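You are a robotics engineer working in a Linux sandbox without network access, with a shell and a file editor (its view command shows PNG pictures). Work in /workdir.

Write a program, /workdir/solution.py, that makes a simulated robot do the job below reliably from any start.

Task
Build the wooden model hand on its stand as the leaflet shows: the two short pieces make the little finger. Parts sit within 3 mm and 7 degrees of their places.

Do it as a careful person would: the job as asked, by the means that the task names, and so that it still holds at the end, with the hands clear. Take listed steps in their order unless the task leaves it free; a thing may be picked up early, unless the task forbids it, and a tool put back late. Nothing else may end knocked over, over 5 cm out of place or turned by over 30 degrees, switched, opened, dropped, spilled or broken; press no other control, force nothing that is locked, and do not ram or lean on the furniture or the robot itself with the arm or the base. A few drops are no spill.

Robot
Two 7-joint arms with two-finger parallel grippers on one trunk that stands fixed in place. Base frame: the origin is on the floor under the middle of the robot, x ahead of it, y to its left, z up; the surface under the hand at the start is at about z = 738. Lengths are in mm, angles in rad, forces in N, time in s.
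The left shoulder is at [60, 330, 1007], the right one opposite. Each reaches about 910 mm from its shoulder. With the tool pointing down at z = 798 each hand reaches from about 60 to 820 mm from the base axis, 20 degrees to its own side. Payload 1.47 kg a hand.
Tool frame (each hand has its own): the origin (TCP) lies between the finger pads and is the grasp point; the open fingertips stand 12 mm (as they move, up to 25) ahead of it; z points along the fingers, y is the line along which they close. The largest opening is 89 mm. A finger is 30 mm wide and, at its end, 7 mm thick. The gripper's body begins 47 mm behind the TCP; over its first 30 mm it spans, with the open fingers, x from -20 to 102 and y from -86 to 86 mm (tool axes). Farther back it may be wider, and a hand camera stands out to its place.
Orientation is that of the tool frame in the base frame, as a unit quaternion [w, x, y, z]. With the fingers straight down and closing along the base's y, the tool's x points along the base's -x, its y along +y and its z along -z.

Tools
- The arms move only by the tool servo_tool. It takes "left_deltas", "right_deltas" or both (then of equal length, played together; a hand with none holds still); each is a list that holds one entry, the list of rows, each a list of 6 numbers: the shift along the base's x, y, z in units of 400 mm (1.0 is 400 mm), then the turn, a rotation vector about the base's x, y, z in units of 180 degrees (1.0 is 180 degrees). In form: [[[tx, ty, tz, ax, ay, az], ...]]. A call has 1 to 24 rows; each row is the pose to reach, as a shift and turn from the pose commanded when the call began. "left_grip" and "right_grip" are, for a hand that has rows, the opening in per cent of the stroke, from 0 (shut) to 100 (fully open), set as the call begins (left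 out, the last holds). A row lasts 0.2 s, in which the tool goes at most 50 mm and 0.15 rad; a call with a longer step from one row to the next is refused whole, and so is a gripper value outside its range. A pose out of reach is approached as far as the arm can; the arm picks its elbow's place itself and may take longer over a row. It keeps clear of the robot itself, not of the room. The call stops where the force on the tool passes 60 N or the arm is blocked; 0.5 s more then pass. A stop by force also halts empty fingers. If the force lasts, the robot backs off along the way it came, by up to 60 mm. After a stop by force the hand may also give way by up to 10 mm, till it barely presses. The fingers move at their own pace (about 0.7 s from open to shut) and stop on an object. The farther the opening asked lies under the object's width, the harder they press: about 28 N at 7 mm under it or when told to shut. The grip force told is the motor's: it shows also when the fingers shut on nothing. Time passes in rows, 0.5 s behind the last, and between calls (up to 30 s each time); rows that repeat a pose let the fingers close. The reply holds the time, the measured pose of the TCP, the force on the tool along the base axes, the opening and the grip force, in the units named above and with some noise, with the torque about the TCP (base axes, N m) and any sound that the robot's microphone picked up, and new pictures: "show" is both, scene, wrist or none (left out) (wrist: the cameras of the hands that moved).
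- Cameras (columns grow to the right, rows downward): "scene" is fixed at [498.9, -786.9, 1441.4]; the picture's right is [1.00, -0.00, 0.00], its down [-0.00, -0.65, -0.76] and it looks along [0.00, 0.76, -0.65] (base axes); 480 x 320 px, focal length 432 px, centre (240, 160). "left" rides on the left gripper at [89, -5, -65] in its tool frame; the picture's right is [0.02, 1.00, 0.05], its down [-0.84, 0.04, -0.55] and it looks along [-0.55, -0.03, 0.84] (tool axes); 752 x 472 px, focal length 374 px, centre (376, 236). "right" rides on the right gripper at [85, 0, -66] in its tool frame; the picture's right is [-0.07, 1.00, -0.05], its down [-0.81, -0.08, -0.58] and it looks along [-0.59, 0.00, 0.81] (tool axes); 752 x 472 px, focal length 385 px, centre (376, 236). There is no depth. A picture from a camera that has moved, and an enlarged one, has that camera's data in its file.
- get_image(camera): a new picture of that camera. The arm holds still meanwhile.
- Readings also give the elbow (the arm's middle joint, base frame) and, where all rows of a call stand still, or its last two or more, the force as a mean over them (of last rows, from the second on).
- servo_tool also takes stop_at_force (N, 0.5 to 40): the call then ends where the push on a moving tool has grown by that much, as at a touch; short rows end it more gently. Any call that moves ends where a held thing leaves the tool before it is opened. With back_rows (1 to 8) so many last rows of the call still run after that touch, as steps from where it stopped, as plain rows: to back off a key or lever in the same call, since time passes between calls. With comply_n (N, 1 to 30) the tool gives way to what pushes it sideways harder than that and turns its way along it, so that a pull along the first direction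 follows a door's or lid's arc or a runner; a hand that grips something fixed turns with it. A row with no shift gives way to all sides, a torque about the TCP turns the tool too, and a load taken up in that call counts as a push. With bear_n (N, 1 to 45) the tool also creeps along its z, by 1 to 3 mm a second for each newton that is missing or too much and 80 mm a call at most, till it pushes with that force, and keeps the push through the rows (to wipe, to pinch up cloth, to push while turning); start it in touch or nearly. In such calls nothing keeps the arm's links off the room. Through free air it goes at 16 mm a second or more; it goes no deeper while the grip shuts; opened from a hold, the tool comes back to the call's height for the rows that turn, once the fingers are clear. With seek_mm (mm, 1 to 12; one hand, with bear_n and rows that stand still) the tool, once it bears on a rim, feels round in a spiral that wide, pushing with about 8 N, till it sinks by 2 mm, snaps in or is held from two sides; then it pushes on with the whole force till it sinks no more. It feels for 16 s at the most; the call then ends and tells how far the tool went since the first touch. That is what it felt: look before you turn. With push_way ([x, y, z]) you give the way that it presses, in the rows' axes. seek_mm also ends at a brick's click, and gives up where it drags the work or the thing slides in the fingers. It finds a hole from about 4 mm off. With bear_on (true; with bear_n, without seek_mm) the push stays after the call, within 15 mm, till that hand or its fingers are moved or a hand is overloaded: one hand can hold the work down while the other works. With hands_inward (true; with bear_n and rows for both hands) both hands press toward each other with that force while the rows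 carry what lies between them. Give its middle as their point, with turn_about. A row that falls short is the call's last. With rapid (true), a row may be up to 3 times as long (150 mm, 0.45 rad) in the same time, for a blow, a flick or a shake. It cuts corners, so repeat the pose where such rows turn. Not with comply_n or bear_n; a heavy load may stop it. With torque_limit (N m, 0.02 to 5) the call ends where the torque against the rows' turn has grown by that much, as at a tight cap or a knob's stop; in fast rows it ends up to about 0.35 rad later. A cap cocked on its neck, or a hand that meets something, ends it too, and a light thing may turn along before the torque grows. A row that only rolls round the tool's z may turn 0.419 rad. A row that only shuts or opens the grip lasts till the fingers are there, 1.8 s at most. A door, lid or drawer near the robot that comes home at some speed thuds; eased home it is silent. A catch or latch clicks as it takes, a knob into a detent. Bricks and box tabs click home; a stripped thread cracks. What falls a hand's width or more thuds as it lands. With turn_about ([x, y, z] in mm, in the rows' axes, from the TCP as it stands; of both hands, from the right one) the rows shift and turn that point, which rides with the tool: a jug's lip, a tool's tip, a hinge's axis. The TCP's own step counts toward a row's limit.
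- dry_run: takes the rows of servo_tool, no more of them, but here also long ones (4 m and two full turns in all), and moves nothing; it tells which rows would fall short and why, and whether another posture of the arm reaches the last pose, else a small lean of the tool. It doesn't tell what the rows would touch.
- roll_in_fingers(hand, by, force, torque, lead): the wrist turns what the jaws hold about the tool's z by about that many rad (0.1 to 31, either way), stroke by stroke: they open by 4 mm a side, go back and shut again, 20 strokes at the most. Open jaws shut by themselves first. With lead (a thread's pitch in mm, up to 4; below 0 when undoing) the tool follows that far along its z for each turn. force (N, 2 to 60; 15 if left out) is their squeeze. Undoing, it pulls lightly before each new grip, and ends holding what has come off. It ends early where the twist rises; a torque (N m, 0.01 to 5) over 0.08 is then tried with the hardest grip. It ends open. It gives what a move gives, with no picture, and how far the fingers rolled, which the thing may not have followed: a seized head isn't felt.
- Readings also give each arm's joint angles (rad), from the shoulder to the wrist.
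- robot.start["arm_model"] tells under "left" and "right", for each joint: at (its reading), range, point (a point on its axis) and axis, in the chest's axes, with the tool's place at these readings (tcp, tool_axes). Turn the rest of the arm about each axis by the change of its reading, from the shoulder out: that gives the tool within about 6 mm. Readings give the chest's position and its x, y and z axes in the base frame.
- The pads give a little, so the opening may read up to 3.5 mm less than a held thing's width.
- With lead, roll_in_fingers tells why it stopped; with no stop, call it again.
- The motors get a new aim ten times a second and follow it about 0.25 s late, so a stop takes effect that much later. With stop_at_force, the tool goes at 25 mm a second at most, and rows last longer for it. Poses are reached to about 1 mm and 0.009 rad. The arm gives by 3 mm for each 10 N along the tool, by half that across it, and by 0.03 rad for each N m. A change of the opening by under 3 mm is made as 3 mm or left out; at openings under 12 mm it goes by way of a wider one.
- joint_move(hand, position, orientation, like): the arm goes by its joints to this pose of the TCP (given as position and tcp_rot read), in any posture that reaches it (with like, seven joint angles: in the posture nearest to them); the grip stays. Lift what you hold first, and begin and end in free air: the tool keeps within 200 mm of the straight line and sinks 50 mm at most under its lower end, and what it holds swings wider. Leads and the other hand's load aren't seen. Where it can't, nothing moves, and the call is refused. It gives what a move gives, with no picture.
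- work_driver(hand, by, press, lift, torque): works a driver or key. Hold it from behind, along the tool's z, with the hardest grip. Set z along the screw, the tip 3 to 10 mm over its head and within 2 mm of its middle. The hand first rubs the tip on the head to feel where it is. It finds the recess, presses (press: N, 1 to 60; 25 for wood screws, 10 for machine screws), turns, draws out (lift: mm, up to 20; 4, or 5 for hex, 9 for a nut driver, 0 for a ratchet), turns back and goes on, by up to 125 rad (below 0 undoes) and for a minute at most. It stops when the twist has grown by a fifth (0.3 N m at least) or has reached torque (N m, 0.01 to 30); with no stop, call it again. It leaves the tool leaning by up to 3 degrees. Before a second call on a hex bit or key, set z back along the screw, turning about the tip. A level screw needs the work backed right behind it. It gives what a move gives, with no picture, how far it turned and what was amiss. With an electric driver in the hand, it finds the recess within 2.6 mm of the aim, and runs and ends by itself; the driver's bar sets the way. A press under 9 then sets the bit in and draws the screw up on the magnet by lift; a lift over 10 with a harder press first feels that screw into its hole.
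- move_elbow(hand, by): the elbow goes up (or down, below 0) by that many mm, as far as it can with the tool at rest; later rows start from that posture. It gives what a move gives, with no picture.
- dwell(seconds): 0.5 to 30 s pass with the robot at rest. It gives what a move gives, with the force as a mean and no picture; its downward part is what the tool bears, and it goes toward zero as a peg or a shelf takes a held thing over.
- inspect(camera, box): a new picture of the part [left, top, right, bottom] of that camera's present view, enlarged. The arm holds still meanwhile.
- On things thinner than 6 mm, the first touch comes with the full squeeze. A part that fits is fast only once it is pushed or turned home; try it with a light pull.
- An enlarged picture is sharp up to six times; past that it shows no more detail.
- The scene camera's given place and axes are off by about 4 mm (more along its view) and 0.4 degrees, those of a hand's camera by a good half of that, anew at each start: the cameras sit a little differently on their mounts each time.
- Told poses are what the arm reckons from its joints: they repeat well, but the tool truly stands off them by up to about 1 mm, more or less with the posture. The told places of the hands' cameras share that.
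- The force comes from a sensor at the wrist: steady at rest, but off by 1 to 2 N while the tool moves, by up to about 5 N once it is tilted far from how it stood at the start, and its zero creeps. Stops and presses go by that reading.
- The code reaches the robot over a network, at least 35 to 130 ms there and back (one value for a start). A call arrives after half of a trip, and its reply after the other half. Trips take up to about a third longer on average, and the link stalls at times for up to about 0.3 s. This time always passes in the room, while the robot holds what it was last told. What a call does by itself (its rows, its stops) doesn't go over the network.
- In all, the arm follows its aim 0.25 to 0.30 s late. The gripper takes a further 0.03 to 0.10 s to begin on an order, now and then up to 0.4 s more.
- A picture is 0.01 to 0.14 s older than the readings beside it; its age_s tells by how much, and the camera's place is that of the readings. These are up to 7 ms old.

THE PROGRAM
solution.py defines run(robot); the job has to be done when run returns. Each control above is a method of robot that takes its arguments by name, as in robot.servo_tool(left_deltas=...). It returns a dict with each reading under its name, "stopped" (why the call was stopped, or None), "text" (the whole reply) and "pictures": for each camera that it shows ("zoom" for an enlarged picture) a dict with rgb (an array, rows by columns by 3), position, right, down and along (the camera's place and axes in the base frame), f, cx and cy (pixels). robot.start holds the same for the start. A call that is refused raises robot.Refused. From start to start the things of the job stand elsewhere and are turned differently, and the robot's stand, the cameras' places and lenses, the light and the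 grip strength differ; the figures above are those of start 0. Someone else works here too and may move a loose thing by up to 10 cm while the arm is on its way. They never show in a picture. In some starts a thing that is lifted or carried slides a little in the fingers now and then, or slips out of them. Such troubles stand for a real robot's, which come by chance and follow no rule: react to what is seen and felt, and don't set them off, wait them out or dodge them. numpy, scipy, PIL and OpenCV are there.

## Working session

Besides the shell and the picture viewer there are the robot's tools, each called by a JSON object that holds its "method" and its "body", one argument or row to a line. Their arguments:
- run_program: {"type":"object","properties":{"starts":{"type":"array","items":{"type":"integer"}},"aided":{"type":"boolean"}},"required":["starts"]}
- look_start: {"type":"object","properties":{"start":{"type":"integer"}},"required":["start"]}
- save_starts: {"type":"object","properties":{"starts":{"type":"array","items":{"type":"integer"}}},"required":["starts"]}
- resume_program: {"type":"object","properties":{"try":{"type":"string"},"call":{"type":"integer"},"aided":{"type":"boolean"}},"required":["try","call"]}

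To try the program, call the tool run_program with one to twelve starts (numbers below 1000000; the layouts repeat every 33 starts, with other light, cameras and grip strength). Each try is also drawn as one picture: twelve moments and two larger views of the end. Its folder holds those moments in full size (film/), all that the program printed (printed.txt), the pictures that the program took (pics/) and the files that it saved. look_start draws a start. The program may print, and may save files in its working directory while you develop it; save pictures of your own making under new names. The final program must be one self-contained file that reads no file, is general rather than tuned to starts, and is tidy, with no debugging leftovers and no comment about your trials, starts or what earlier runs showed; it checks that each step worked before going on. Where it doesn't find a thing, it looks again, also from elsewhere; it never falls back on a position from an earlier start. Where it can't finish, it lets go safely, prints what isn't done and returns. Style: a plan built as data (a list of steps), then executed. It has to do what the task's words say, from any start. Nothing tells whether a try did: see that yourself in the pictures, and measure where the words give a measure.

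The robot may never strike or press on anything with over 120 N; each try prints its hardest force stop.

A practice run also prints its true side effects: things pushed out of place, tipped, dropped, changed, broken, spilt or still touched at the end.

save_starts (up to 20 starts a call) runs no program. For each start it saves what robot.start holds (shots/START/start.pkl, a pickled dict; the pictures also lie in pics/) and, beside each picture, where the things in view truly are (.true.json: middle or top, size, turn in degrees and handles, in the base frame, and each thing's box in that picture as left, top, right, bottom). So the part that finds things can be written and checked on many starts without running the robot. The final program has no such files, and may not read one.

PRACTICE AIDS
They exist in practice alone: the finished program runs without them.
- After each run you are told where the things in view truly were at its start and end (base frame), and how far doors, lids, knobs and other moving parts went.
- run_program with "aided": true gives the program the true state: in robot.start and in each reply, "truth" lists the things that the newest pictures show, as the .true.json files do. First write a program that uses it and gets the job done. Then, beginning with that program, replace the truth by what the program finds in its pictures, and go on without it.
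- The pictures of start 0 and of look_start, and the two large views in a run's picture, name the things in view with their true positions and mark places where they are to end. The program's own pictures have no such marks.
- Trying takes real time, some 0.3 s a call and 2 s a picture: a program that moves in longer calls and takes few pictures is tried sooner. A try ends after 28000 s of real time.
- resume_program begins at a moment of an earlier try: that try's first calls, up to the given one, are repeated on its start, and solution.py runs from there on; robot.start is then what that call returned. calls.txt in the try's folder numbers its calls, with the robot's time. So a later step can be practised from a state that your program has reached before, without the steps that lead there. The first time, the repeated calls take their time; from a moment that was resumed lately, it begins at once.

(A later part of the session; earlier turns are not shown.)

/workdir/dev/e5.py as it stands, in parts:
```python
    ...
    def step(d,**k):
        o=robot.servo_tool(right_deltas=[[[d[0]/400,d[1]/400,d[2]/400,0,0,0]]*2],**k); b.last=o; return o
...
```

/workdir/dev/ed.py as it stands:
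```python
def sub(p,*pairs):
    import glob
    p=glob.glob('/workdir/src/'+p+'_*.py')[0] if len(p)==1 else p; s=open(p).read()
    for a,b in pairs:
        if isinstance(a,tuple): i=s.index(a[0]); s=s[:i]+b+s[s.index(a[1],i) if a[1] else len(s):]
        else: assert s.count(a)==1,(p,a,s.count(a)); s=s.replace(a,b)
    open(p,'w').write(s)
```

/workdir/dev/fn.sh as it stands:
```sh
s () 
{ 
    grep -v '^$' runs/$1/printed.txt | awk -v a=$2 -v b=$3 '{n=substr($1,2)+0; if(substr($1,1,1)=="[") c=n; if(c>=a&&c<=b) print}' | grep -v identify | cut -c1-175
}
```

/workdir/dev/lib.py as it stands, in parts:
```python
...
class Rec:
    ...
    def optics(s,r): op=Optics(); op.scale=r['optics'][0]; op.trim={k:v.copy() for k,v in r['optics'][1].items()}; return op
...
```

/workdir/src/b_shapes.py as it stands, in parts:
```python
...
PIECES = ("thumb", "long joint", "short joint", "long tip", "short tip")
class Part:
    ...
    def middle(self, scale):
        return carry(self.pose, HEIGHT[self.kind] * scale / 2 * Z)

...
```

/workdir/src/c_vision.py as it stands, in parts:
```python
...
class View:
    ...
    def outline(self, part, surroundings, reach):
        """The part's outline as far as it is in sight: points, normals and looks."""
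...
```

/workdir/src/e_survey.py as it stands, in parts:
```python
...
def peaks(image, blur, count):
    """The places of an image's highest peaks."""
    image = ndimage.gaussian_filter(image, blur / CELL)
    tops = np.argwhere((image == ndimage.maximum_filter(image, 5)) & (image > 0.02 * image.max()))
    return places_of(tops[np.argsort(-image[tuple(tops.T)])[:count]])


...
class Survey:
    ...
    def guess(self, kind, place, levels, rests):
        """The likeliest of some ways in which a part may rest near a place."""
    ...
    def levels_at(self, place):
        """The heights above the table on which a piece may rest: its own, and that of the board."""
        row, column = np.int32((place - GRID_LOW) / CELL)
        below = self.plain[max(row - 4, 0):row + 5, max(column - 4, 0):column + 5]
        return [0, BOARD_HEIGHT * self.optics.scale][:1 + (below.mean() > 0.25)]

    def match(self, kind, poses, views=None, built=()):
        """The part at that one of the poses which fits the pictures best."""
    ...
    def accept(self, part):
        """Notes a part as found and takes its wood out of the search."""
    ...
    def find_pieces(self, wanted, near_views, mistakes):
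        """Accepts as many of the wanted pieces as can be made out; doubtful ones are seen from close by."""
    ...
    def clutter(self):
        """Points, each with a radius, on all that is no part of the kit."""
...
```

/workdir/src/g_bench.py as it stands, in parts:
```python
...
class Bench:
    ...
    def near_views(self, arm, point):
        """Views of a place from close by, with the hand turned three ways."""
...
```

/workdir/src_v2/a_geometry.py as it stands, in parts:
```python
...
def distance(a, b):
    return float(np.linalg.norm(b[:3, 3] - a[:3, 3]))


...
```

```bash
cd /workdir && cat src/c_vision.py
```

```text
# ------------------------------------------------------------------ vision

class Optics:
    """What the pictures have taught: the kit's size and how each camera really sits."""

    def __init__(self):
        self.gains = {name: np.ones(3) for name in ("left", "right", "scene")}
        self.reset()

    def reset(self):
        self.scale = 1.0
        self.trim = {name: np.zeros(6) for name in self.gains}

    def balance(self, camera, rgb):
        """Takes the brightest things in a whole picture as white."""
        pixels = cv2.blur(np.float32(rgb), (3, 3))[::4, ::4].reshape(-1, 3) + 1
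        white = np.median(pixels[pixels.min(1) >= np.percentile(pixels.min(1), 95)], 0)
        self.gains[camera] = np.clip(white[1] / white, 0.9, 1.1)


# Outline points, the normals of the planes through them and the camera, how far out
# along those the edge lies, mm per pixel, how sure the edge is and how sure it should be.
Edges = namedtuple("Edges", "points planes gap grain trust expected")


def camera_pose(picture):
    pose = shift(picture["position"])
    pose[:3, :3] = np.array([picture[k] for k in ("right", "down", "along")]).T
    return pose


class View:
    """One picture, with its colour maps and a mask of what hides the table."""

    def __init__(self, picture, camera, optics):
        self.camera, self.optics = camera, optics
        self.told = camera_pose(picture)
        self.f = picture["f"]
        self.middle = np.array([picture["cx"], picture["cy"]]) - 0.5
        self.rgb = picture["rgb"]
        r, g, b = cv2.split(cv2.GaussianBlur(np.float32(self.rgb * optics.gains[camera]), (0, 0), 0.9))
        total = r + g + b + 60
        self.warmth = (1.3 * r - 0.3 * g - b) / total
        self.redness = (r - g) / total
        self.light = (r + g + b) / 3
        self.glare = cv2.blur(self.rgb[..., 0], (3, 3)) > 240
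        self.hidden = np.zeros(r.shape, np.uint8)
        self.slack = np.zeros(3)
        self.doubt = 0.4
        self.mend_glare()

    def mend_glare(self):
        """Gives overexposed patches the colour of wood where wood surrounds them."""
        patches, count = ndimage.label(self.glare & (self.warmth < 0.09))
        borders = cv2.dilate(np.float32(patches), None) * (patches == 0)
        wooden = ndimage.sum((self.warmth >= 0.09) - 0.22, borders, np.arange(count + 1)) > 0
        self.warmth[wooden[patches] & (patches > 0)] = 0.12

    @property
    def pose(self):
        trim = self.optics.trim[self.camera]
        return shift(self.slack) @ self.told @ shift(trim[:3]) @ turn(trim[3:])

    def stuffs(self):
        """Masks of wood, of the green mat, and of other pale and dark things."""
        wood = (self.warmth > 0.065) & (self.redness > -0.01)
        mat = (self.redness < min(0.33 * np.percentile(self.redness, 4), -0.01)) & ~wood & ~self.glare
        dark = self.light < 0.5 * np.percentile(self.light, 98)
        other = ~wood & ~mat
        masks = np.dstack([wood, mat, other & ~dark, other & dark])
        return np.float32(masks & (self.hidden == 0)[..., None])

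    def project(self, points):
        """Pixels and depths of points given in the base frame."""
        pose = self.pose
        local = (points - pose[:3, 3]) @ pose[:3, :3]
        depth = np.maximum(local[..., 2], 1.0)
        return self.middle + self.f * local[..., :2] / depth[..., None], depth

    def read(self, image, pixels, outside=0, smooth=False):
        """The image's values at these pixels."""
        return ndimage.map_coordinates(image, [pixels[..., 1], pixels[..., 0]],
                                       order=int(smooth), cval=outside)

    def paint(self, mask, points, margin=0.0):
        """Fills the outline of a convex solid, widened by a margin in mm."""
        pixels, depth = self.project(points)
        if depth.min() > 1:
            hull = cv2.convexHull(np.int32(np.clip(np.round(pixels), -20000, 20000)))
            cv2.fillConvexPoly(mask, hull, 1)
            if margin:
                width = int(min(2 * margin * self.f / depth.mean(), 3000)) + 1
                cv2.polylines(mask, [hull], True, 1, width)

    def depth_of(self, solid):
        return self.project(solid.points.mean(0))[1]

    def cover(self, solids, margin=0.0):
        """The mask of what the wooden ones of these solids cover."""
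        mask = np.zeros_like(self.hidden)
        for solid in solids:
            if solid.look != "dark":
                self.paint(mask, solid.points, margin)
        return mask

    def surroundings(self, part, parts):
        """Masks of what may stand in front of the part, and of the other parts behind it."""
        depth = max(map(self.depth_of, part.solids(self.optics.scale)))
        solids = [s for other in set(parts) - {part} for s in other.solids(self.optics.scale)]
        return (self.cover([s for s in solids if self.depth_of(s) < depth], 0.7) | self.hidden,
                self.cover([s for s in solids if self.depth_of(s) >= depth], 0.7))

    def rim(self, points):
        """Points along a convex solid's outline, and the outward normals in the picture."""
        pixels, depth = self.project(points)
        order = cv2.convexHull(np.float32(pixels), returnPoints=False)[:, 0]
        order = np.r_[order, order[0]]
        sides = np.diff(pixels[order], axis=0)
        ends = np.r_[0, np.cumsum(np.linalg.norm(sides, axis=1) + 1e-9)]
        step = max(2.0, self.f / depth.mean(), ends[-1] / 150)
        at = np.arange(step / 2, ends[-1], step)
        side = np.searchsorted(ends, at) - 1
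        share = ((at - ends[side]) / (ends[side + 1] - ends[side]))[:, None]
        found = points[order[side]] * (1 - share) + points[order[side + 1]] * share
        return found, unit(sides[side][:, ::-1] * [1, -1])

    def outline(self, part, surroundings, reach):
        """The part's outline as far as it is in sight: points, normals and looks."""
        solids = part.solids(self.optics.scale)
        rims = [self.rim(solid.points) for solid in solids]
        points, normals = (np.vstack(column) for column in zip(*rims))
        looks = np.concatenate([[s.look] * len(rim[0]) for s, rim in zip(solids, rims)])
        pixels, depth = self.project(points)
        front, behind = surroundings
        beyond = pixels + 2.5 * normals
        far = beyond + ((reach + 1.5) * self.f / depth)[:, None] * normals
        clear = (self.read(front, beyond, 1) | self.read(front, pixels - normals, 1)) == 0
        clear &= self.read(behind, beyond) <= self.read(behind, far)
        clear &= (self.read(self.cover(solids), pixels + 1.5 * normals) == 0) | np.isin(looks, ("peg", "tenon"))
        return points[clear], normals[clear], looks[clear]

    def edges(self, part, surroundings, reach):
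        """Seeks the picture's edges within reach (mm) of the part's outline."""
        points, normals, looks = self.outline(part, surroundings, reach)
        if not len(points):
            return None
        pixels, depth = self.project(points)
        grain = depth / self.f
        span = int(np.clip(reach / grain.mean(), 2, 120)) + 1
        steps = np.arange(-span - 2, span + 3)
        line = pixels[:, None] + steps[:, None] * normals[:, None]
        values = np.array([self.read(image, line, np.nan, True)
                           for image in (self.warmth, self.redness, self.light)])
        values[:, self.read(self.hidden, line) > 0] = np.nan
        warmth, redness, light = values[0], values[1], values[2] + 20
        colour = np.array([warmth * light, 1.5 * redness * light, 0.2 * light])
        change = np.linalg.norm(colour[..., 1:-3] - colour[..., 3:-1]
                                + 0.5 * (colour[..., :-4] - colour[..., 4:]), axis=0)
        middle, before, after = change[:, 1:-1], change[:, :-2], change[:, 2:]
        warmer, redder, lighter = (v[:, 1:-5] - v[:, 5:-1] for v in (warmth, redness, 0.2 * np.log(light)))
        wood = warmth > 0.055
        dark, pegs = (looks == "dark")[:, None], (looks == "peg")[:, None] & wood[:, 5:-1]
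        cue = np.select([dark, pegs], [redder - lighter, warmer - lighter], warmer)
        contrast = middle / light[:, 3:-3]
        peak = (middle >= before) & (middle > after) & (contrast > 0.045)
        peak &= np.where(dark | pegs, cue > 0.02, (warmth[:, 1:-5] > 0.04) | (light[:, 1:-5] > 250))
        merit = np.where(peak, np.minimum(contrast, 0.1) + np.clip(cue, 0, 0.15), 0)
        best = (np.arange(len(points)), np.argmax(merit * np.exp(-(steps[3:-3] / span) ** 2), 1))
        bend = np.minimum(before[best] - 2 * middle[best] + after[best], -1e-9)
        offset = steps[3:-3][best[1]] + 0.5 * (before[best] - after[best]) / bend
        trust = np.where(merit[best] > 0, np.clip(cue[best] / 0.06, 0.3, 1), 0)
        expected = np.where(wood[:, span + 5] & wood[:, span] & (looks == "wood"), 0.3, 1.0)
        planes = np.c_[normals, -np.sum(normals * (pixels - self.middle), 1) / self.f]
        gap = np.where(trust > 0, offset, 0) * grain / np.linalg.norm(planes, axis=1)
        return Edges(points, unit(planes) @ self.pose[:3, :3].T, gap, grain, trust,
                     np.maximum(expected, trust))


UPRIGHT = np.array([20, 20, 1.0, 1e-4, 1e-4, 0.5])
OPTICS_SPREAD = {"scale": [0.05], "left": [2.0] * 3 + [0.004] * 3, "right": [2.0] * 3 + [0.004] * 3,
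                 "scene": [5.0] * 3 + [0.008] * 3}


def fit(parts, views, spread=UPRIGHT, reaches=(6, 4, 2.5, 1.5, 1), around=(), calibrate=()):
    """Moves the parts till their outlines lie on the pictures' edges.

    spread tells how far a part may shift and turn (its own axes). calibrate names what
    else is fitted: the kit's "scale" and the seats of cameras. Each part's support
    becomes the share of its outline that was found; its evidence also grows with the length.
    """
    if not views:
        return
    optics = views[0].optics
    cameras = list(optics.trim)
    size = 6 * len(parts)
    trims = size + 1
    slacks = trims + 6 * len(cameras)
    spreads = np.concatenate([np.broadcast_to(spread, (len(parts), 6)).ravel(),
                              *(np.multiply(OPTICS_SPREAD[name], 1 if name in calibrate else 1e-4)
                                for name in ("scale", *cameras)),
                              np.repeat([view.doubt for view in views], 3)])
    spreads[[6 * p + 5 for p, part in enumerate(parts) if part.kind in PIECES]] = 1e-4
    gone = np.zeros(len(spreads))
    gone[trims:slacks] = np.concatenate([optics.trim[c] * (c in calibrate) for c in cameras])
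    for view in views:
        view.slack = np.zeros(3)
    surroundings = {}
    for reach in reaches:
        normal = np.diag(spreads ** -2.0)
        pull = -gone / spreads ** 2
        tally = np.zeros((len(parts), 2))
        pivots = [part.middle(optics.scale) for part in parts]
        for v, view in enumerate(views):
            eye, axes = view.pose[:3, 3], view.pose[:3, :3]
            for p, part in enumerate(parts):
                if (v, p) not in surroundings or len(parts) > 1:
                    surroundings[v, p] = view.surroundings(part, [*parts, *around])
                edges = view.edges(part, surroundings[v, p], reach)
                if edges is None:
                    continue
                points, planes, gap, grain, trust, expected = edges
                tally[p] += trust @ np.exp(-(gap / (0.6 + 0.7 * grain)) ** 2), expected.sum()
                weight = trust / ((0.3 + grain) * (1 + (gap / (0.35 * reach + 0.5 * grain)) ** 2)) ** 2
                own = part.pose[:3, :3]
                slope = np.c_[planes @ own, np.cross(points - pivots[p], planes) @ own,
                              np.sum(planes * (points - part.pose[:3, 3]), 1),
                              -planes @ axes, -np.cross(points - eye, planes) @ axes, -planes]
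                trim = trims + 6 * cameras.index(view.camera)
                at = np.r_[6 * p:6 * p + 6, size, trim:trim + 6, slacks + 3 * v:slacks + 3 * v + 3]
                normal[np.ix_(at, at)] += slope.T @ (slope * weight[:, None])
                pull[at] += slope.T @ (weight * gap)
        change = np.linalg.solve(normal, pull)
        gone += change
        for p, part in enumerate(parts):
            part.pose = nudged(part.pose, *change[6 * p:6 * p + 6].reshape(2, 3) @ part.pose[:3, :3].T, pivots[p])
            part.support, part.evidence = tally[p, 0] / (tally[p, 1] + 5), tally[p] @ [1, -0.4]
        optics.scale *= 1 + change[size]
        for camera, step in zip(cameras, change[trims:slacks].reshape(-1, 6)):
            optics.trim[camera] += step
        for view, step in zip(views, change[slacks:].reshape(-1, 3)):
            view.slack = view.slack + step
```

```bash
cd /workdir && source dev/fn.sh; s 019_start199 398 433; echo; s 019_start216 350 372; echo; s 019_start205 345 360
```

```text
[401 t528 c147]   pick r short tip 0.92 e54 d[0.2 0.7 0.2] r[ 0. -0. -0.]
[403 t532 c147]  PUT little finger's tip open -0.5 cost 1.0 tcp[ 611.  -100.7  923. ] z[ 0. -0. -1.] x [ 0.7 -0.7  0. ]
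[408 t536 c148]   sight lrs short tip 0.34 e0 d[-0. -0. -0.] r[-0.  0. -0.] palm 0.84 e355 d[-0.3 -1.1 -0.5] r[-0.1  0.   0.2]
[409 t542 c151]   watch left True [695.  42. 984.]
[412 t542 c151]   sight lrs short tip 0.64 e10 d[-0.   0.  -0.1] r[0. 0. 0.] palm 0.86 e450 d[ 0.  -0.5  0.4] r[-0.2  0.1  0.2]
[412 t542 c152]   slid lrs short tip 0.60 e10 d[-0.7  0.6 -1.6] r[1.3 1.4 0. ] palm 0.86 e456 d[-0.4 -0.  -0.9] r[-0.2  0.1  0.2]
[412 t542 c152]   slid lrs short tip 0.59 e10 d[ 3.6 -3.3 -2.9] r[-7.3 -7.8 -0. ] palm 0.86 e458 d[-0.4 -0.1 -0.6] r[-0.2  0.1  0.2]
[417 t549 c154]   sight lrs short tip 0.61 e7 d[-0.  0. -0.] r[ 0.  0. -0.] palm 0.88 e213 d[-0.1  0.  -0.2] r[ 0.1 -0.  -0.4]
[417 t549 c155]   slid lrs short tip 0.60 e7 d[-0.2  0.1 -0.6] r[ 0.1  0.1 -0. ] palm 0.88 e213 d[-0.3  0.1 -0.6] r[ 0.1 -0.  -0.4]
[417 t549 c155]   slid lrs short tip 0.55 e5 d[ 2.9 -2.7 -2. ] r[-1.2 -1.3 -0. ] palm 0.88 e212 d[-0.3  0.2 -0.6] r[ 0.1 -0.  -0.4]
[417 t549 c157]   watch left True [695.  41. 984.]
[420 t549 c157]   sight lrs short tip 0.62 e7 d[-0. -0. -0.] r[-0.  0. -0.] palm 0.88 e212 d[-0.2  0.  -0.3] r[ 0.1 -0.  -0.5]
[420 t549 c158]   slid lrs short tip 0.64 e8 d[-0.1  0.1 -0.4] r[0.1 0.1 0. ] palm 0.88 e214 d[-0.3  0.1 -0.6] r[ 0.1 -0.  -0.5]
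[420 t549 c158]   slid lrs short tip 0.57 e6 d[ 2.9 -2.8 -1.9] r[-1.4 -1.5 -0. ] palm 0.88 e212 d[-0.3  0.2 -0.7] r[ 0.1 -0.  -0.5]
[420 t549 c160]   above [ 0.42 16.39  0.  ] [0.1, 0.0, 0.2]
[422 t559 c160]   STOP servo_tool 9 stopped in row 8 (right hand): the force on the tool changed by as much as was asked; the commanded pose now lies on the row's line, as far
[423 t577 c160]   SEEK ["right joints allow a turn about the tool's z of: [2.094, -4.712]", 'the right tool went since the first touch: [1.8, -0.6, -0.7]']
[423 t577 c160]   home [ 3.08 -0.81  0.02] [0.5, -0.6, 8.4]
[428 t581 c160]   sits lrs short tip 0.85 e85 d[ 0.   0.8 -1.5] r[-0.3  0.1 -0. ] palm 0.93 e343 d[ 0.2  0.3 -1.2] r[-0.2 -0.3  1.1]
[431 t592 c161]   watch right True [ 497. -224.  937.]
The hand is built.
[433 t595 c161] END

[351 t506 c160]  PUT little finger's tip open -0.8 cost 1.9 tcp[ 470.  -212.2  904.5] z[ 0.62  0.19 -0.76] x [0.7 0.2 0.6]
[356 t509 c160]   sight lrs short tip 0.45 e3 d[ 0.1 -0.  -0. ] r[ 0.  0. -0.] palm 0.84 e455 d[1.4 0.9 1.8] r[ 0.2  0.2 -0.2]
[357 t515 c163]   watch right True [ 522. -379.  938.]
[360 t515 c164]   sight lrs short tip 0.76 e20 d[ 0.1 -0.  -0. ] r[ 0.  0. -0.] palm 0.82 e513 d[0.1 0.7 0.5] r[ 0.2  0.3 -0. ]
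[360 t515 c164]   slid lrs short tip 0.77 e21 d[0.4 0.  0.1] r[ 0.  -0.1  0. ] palm 0.82 e512 d[0.3 0.8 0.6] r[ 0.2  0.3 -0. ]
[360 t515 c165]   slid lrs short tip 0.59 e12 d[-3.4 -1.1 -4. ] r[-3.4 10.9 -0. ] palm 0.82 e520 d[ 1.8  1.1 -0. ] r[0.2 0.3 0.1]
[360 t515 c165]   slid lrs short tip 0.58 e10 d[4.7 1.5 2. ] r[ 2.5 -8.   0. ] palm 0.82 e519 d[-0.8  0.5  1. ] r[ 0.2  0.3 -0.1]
[365 t522 c167]   sight lrs short tip 0.77 e18 d[ 0.1 -0.  -0. ] r[-0.  0. -0.] palm 0.91 e349 d[-0.3  0.  -0.1] r[-0.   0.1 -0.2]
[365 t522 c167]   above [ 0.72 15.61  0.01] [0.9, 0.1, -0.3]
[367 t527 c167]   home [ 0.14 -0.96  0.01] [0.4, 0.4, 2.4]
[372 t530 c168]   sits lrs short tip 0.78 e60 d[ 0.8 -1.6 -1.4] r[-0.5 -0.3  0. ] palm 0.87 e377 d[ 0.7 -0.4 -0.8] r[ 0.1 -0.   0.5]

[346 t466 c84]  PUT little finger's tip open -0.7 cost 1.7 tcp[652.8  49.9 910.7] z[ 0.  0. -1.] x [ 0.8 -0.6  0. ]
[351 t470 c85]   sight lrs short tip 0.66 e12 d[ 0.1 -0.  -0.1] r[-0.  0. -0.] palm 0.92 e535 d[ 0.7 -0.4 -1. ] r[0.  0.  0.4]
[351 t470 c85]   slid lrs short tip 0.75 e17 d[ 0.5 -0.5 -0.2] r[ 1.   1.5 -0. ] palm 0.92 e534 d[ 1.4 -0.8 -1.1] r[0.  0.  0.3]
[351 t470 c86]   slid lrs short tip 0.60 e8 d[ 4.7 -3.1 -1.5] r[-5.1 -7.8  0. ] palm 0.92 e534 d[ 0.4 -0.3 -0.5] r[0.  0.  0.3]
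[356 t477 c88]   sight lrs short tip 0.61 e8 d[-0.1  0.1  0.1] r[0.  0.1 0. ] palm 0.90 e462 d[-0.7  0.1 -0.3] r[ 0.1 -0.   0.1]
[356 t477 c88]   slid lrs short tip 0.71 e10 d[-0.7  0.3  0.5] r[-0.1 -0.  -0. ] palm 0.90 e463 d[-0.8  0.3 -0.1] r[ 0.1 -0.   0.1]
[356 t477 c89]   slid lrs short tip 0.69 e10 d[ 3.9 -2.7 -1.1] r[-1.4 -2.  -0. ] palm 0.90 e463 d[-0.8  0.3 -0.2] r[ 0.1 -0.   0.1]
[356 t477 c91]   above [ 0.57 15.03  0.01] [-0.9, 0.6, 0.5]
[358 t485 c91]   home [ 0.93 -0.27  0.01] [-0.6, 0.5, 3.2]
```

```bash
cd /workdir && cat dev/show.py; python3 dev/show.py 199:406:420
```

```text
# show.py start n [n...] : overlays of the fits recorded after call n
exec(open('/workdir/dev/lib.py').read())
ims=[]
for a in sys.argv[1:]:
    run,*ns=a.split(':'); R=Rec(run)
    for n in map(int,ns):
        r=max(R.at(n),key=lambda r:r['after'][0][3]+(r['after'][0][0]==R.at(n)[0]['after'][0][0])); op=R.optics(r); row=[]
        for k,sl in list(zip(r['views'],r['slack']))[-3:]:
            v=R.view(k,op); v.slack=sl; row.append(shade(v,overlay(v,[R.part(p) for p in r['after']],[R.part(p) for p in r['around']])))
        print(n,r['who'],[(p[0],round(p[3],2)) for p in r['after']],np.round(r['slack'][-3:],1).tolist())
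        ims+=row+[row[0]*0]*(3-len(row))
sheet(ims,cols=3,w=480,rot=False)Traceback (most recent call last):
  File "/workdir/dev/show.py", line 7, in <module>
    r=max(R.at(n),key=lambda r:r['after'][0][3]+(r['after'][0][0]==R.at(n)[0]['after'][0][0])); op=R.optics(r); row=[]
ValueError: max() iterable argument is empty
```

```bash
cd /workdir && python3 dev/show.py 199:408:420 205:356
```

```text
408 sight [('short tip', np.float64(0.53)), ('palm', np.float64(0.84))] [[-1.2, 1.5, -2.7], [0.0, 0.0, 0.0], [0.2, -1.0, 1.3]]
420 sight [('short tip', np.float64(0.64)), ('palm', np.float64(0.88))] [[0.1, 0.1, -0.8], [0.0, -0.0, 0.0], [0.4, 0.5, 0.7]]
356 sight [('short tip', np.float64(0.71)), ('palm', np.float64(0.9))] [[0.1, 0.1, -0.0], [-0.2, 0.5, -0.0], [0.1, -1.2, 0.5]]
```

View /workdir/dev/sheet.png

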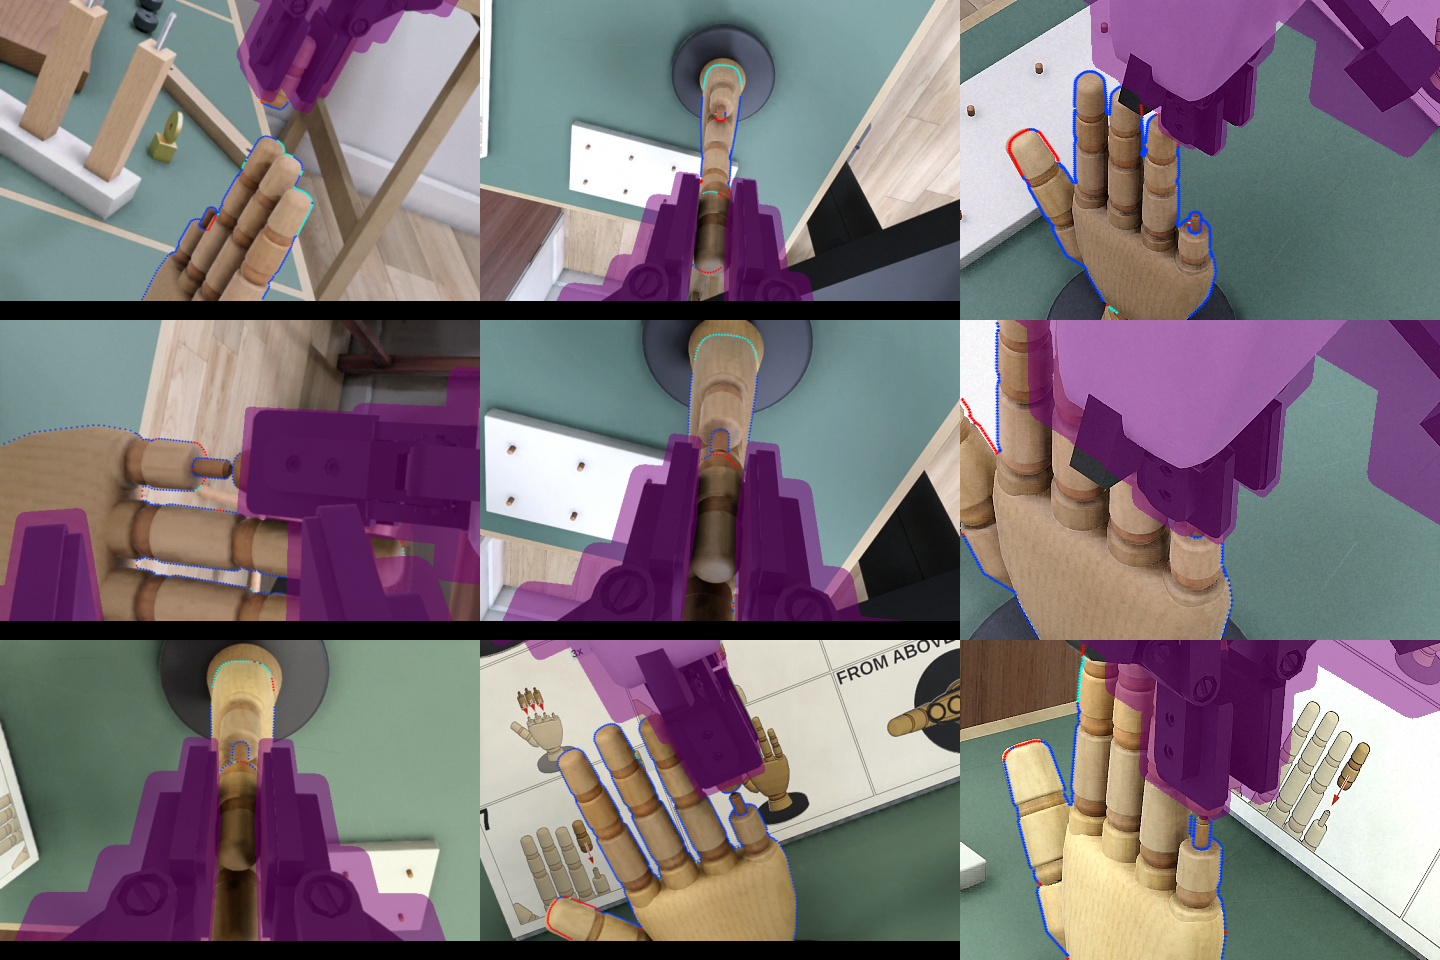

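```bash
cd /workdir && cat > /tmp/e1.py <<'EOF'
import sys; sys.path.insert(0,'/workdir/dev')
from ed import sub
sub('e',
(('    def find_pieces(self','    def clutter(self)'),'''    def find_pieces(self, wanted, near_views, former, mistakes):
        """Accepts as many of the wanted pieces as can be made out; doubtful ones are seen from close by.

        A piece counts for more where the former survey had it, and for less where a mistake was made.
        """
        scale, wanted, found = self.optics.scale, list(wanted), []

        def overlap(a, b):
            return np.linalg.norm((a.middle(scale) - b.middle(scale))[:2]) < 13

        def rated(part):
            part.merit += 0.25 * any(part.kind == old.kind and distance(part.pose, old.pose) < 4 for old in former)
            part.merit -= 0.1 * sum(overlap(part, old) * (1 + (part.kind == old.kind)) for old in mistakes)
            return part

        def readings(place, share, least, views=None):
            guesses = list(self.guesses(wanted, place, self.levels_at(place)))
            enough = max([least] + [share * guess.likeness for guess in guesses])
            return [rated(self.match(kind, poses, views)) for likeness, kind, poses in guesses if likeness > enough]

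        def take(parts):
            for part in sorted(parts, key=merit, reverse=True):
                if part.kind in wanted and not any(overlap(part, other) for other in found):
                    self.accept(part)
                    wanted.remove(part.kind)
                    found.append(part)

        column = self.wood[..., 2:12].mean(2) + self.wood[..., 2:4].mean(2) / 2
        places = peaks((column - ndimage.grey_opening(column, 9)) * self.top, 4, 36)
        tries = [rated(self.match(old.kind, [old.pose])) for old in former if old.kind in wanted]
        tries += [part for place in places for part in readings(place, 0.8, 0.5)]
        take(part for part in tries if part.merit > 1.15)
        places = [place for place in places if all(np.linalg.norm(part.middle(scale)[:2] - place) > 13 for part in found)]
        tries += [part for place in places for part in readings(place, 0.5, 0.05)]
        visited, limit = [], len(wanted) + 3
        for part in sorted(tries, key=merit, reverse=True):
            if wanted and len(visited) < limit and not any(overlap(part, other) for other in found + visited):
                visited.append(part)
                views = near_views(part.middle(scale))
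                seen = [self.match(part.kind, [part.pose], views), *readings(part.middle(scale)[:2], 0.4, 0.05, views)]
                take(part for part in seen if part.support > SURE)
        mistakes += [part for part in visited if not any(overlap(part, other) for other in found)]
        return found

'''))
sub('c',('UPRIGHT = np.array','SEEN, SURE = 0.35, 0.68\nUPRIGHT = np.array'))
sub('g',('''        self.loose = []
        if "palm" in wanted:''','''        former, self.loose = [part for part in self.loose if part not in self.mistakes], []
        if "palm" in wanted:'''),
('''        self.loose += survey.find_pieces([kind for kind in wanted if kind in PIECES], self.examine, self.mistakes)
''','''        pieces = [kind for kind in wanted if kind in PIECES]
        self.loose += survey.find_pieces(pieces, self.examine, former, self.mistakes)
'''))
sub('h',('''ACTIONS_PER_STEP = 30
REPEATS = 3
ELBOW_ROOM = 150.0
SEEN, SURE = 0.35, 0.68
''','''ACTIONS_PER_STEP = 30
ELBOW_ROOM = 150.0
'''),
('actions, setbacks, stale = Counter(), Counter(), True','actions, stale = Counter(), True'),
(' or max(setbacks.values(), default=0) > REPEATS',''),
('''                setbacks[step.name, str(setback)] += 1
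''',''),
('''        if found[0].support < SEEN:
            return None''','''        if found[0].missing:
            return None'''),
('if seen.evidence < -10 and seen.support < 0.2:','if seen.missing:'))
sub('b',('''    def copy(self):''','''    @property
    def missing(self):
        """Whether the pictures show its outline's place, but not the outline."""
        return self.support < 0.28 and self.evidence < -8

    def copy(self):'''))
EOF
python3 /tmp/e1.py && cat >> dev/trace.py <<'EOF'
EOF
cat dev/t5.py; grep -n "find_pieces" dev/*.py | cut -c1-200
```

```text
# t5.py CASE... : scores the survey; CASE = layout number (old survey) or run:tour
import os; os.environ['OMP_NUM_THREADS']=os.environ['OPENBLAS_NUM_THREADS']='1'
exec(open('/workdir/dev/lib.py').read()); cv2.setNumThreads(1)
W=['thumb','short joint','short tip']+['long joint','long tip']*3
def case(c):
    if ':' in c:
        run,k=c.split(':'); R=Rec(run); t=[r for r in R.recs if r['who']=='tour'][int(k)]; st=[r for r in R.recs if r['who']=='state' and r['n']>t['n']][0]
        op=R.optics(st); T=survey_data(int(run.split('start')[1])%33)[1]
        large=[R.part(p) for p in [st['stand'],st['hand'],*st['loose']] if p and p[0] not in PIECES]
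        return [R.view(n,op) for n in t['views']],st['table'],T,large
    views,T,arms=survey_data(int(c)); hv=[v for v in views if v.camera!='scene']; op=hv[0].optics
    op.scale=[t for t in T if 'palm' in t['name']][0]['size'][0]/102.3
    large=[true_part(t) for t in T if KIND.get(t['name']) in ('palm','stand')]
    fit(large,hv,[2,2,.1,1e-4,1e-4,.5],(7,5,4,3,2,2),calibrate=('left','right'))
    return hv,large[0].pose[2,3],T,large
if __name__=='__main__':
  for c in sys.argv[1:]:
    views,z,T,large=case(c); op=views[0].optics; t0=time.time(); S=Survey(views,z); tries=[]; m=S.match
    S.match=lambda *a,**k:tries.append(m(*a,**k)) or tries[-1]
    built=sum((p.built for p in large),[]); w=list(W); [w.remove(s.kind) for s in built]; lg=''
    for p in sorted(large,key=lambda p:p.kind!='stand'):
        if not built:
            try: q=S.find_large(p.kind,S.stand_places() if p.kind=='stand' else S.bulks(S.wood[...,2:16].mean(2))); lg+=' %s %.2f/%.0f'%(p.kind[0],q.merit,distance(p.pose,q.pose))
            except Setback: lg+=' NO '+p.kind
        S.accept(p)
    tries.clear(); F=S.find_pieces(w,lambda *a:[],[])
    tp=[t for t in T if KIND.get(t['name']) in PIECES]; dist=lambda p,t:np.linalg.norm(p.middle(op.scale)[:2]-t['centre'][:2])
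    ok=lambda p:any(dist(p,t)<6 and KIND[t['name']]==p.kind for t in tp)
    rank=[sum(1 for q in tries if q.merit>p.merit and min(dist(q,t) for t in tp)>14) for p in F]; ph=max([q for q in tries if min(dist(q,t) for t in tp)>14],key=merit,default=None)
    mg=min([p.merit-max([0]+[q.merit for q in tries if q.kind!=p.kind and distance(p.pose,q.pose)<14]) for p in F if ok(p)],default=0)
    miss=[(t['name'],t['centre'][:2],max([(round(float(q.merit),2),q.kind,bool(q.upright)) for q in tries if dist(q,t)<14],default=0)) for t in tp if not any(dist(p,t)<6 and ok(p) for p in F)]
    print(c,f'{sum(map(ok,F))}/{len(w)}',lg,'low',[f'{p.merit:.2f}/{p.support:.2f}' for p in F if ok(p) and p.merit<1.15],'margin %.2f'%mg,ph and 'phantom %.2f/%.2f %s'%(ph.merit,ph.support,ph.pose[:2,3].round()),'t%d'%(time.time()-t0),*[f'WRONG {p.kind} {p.pose[:3,3].round()}' for p in F if not ok(p)],*([x for x in miss if x[2] or not built] if sum(map(ok,F))<len(w) else []),flush=True)
dev/t2.py:15:    S=Survey(hv,st.pose[2,3]); S.accept(st); S.accept(pa); S.find_pieces(W)
dev/t5.py:26:    tries.clear(); F=S.find_pieces(w,lambda *a:[],[])
```

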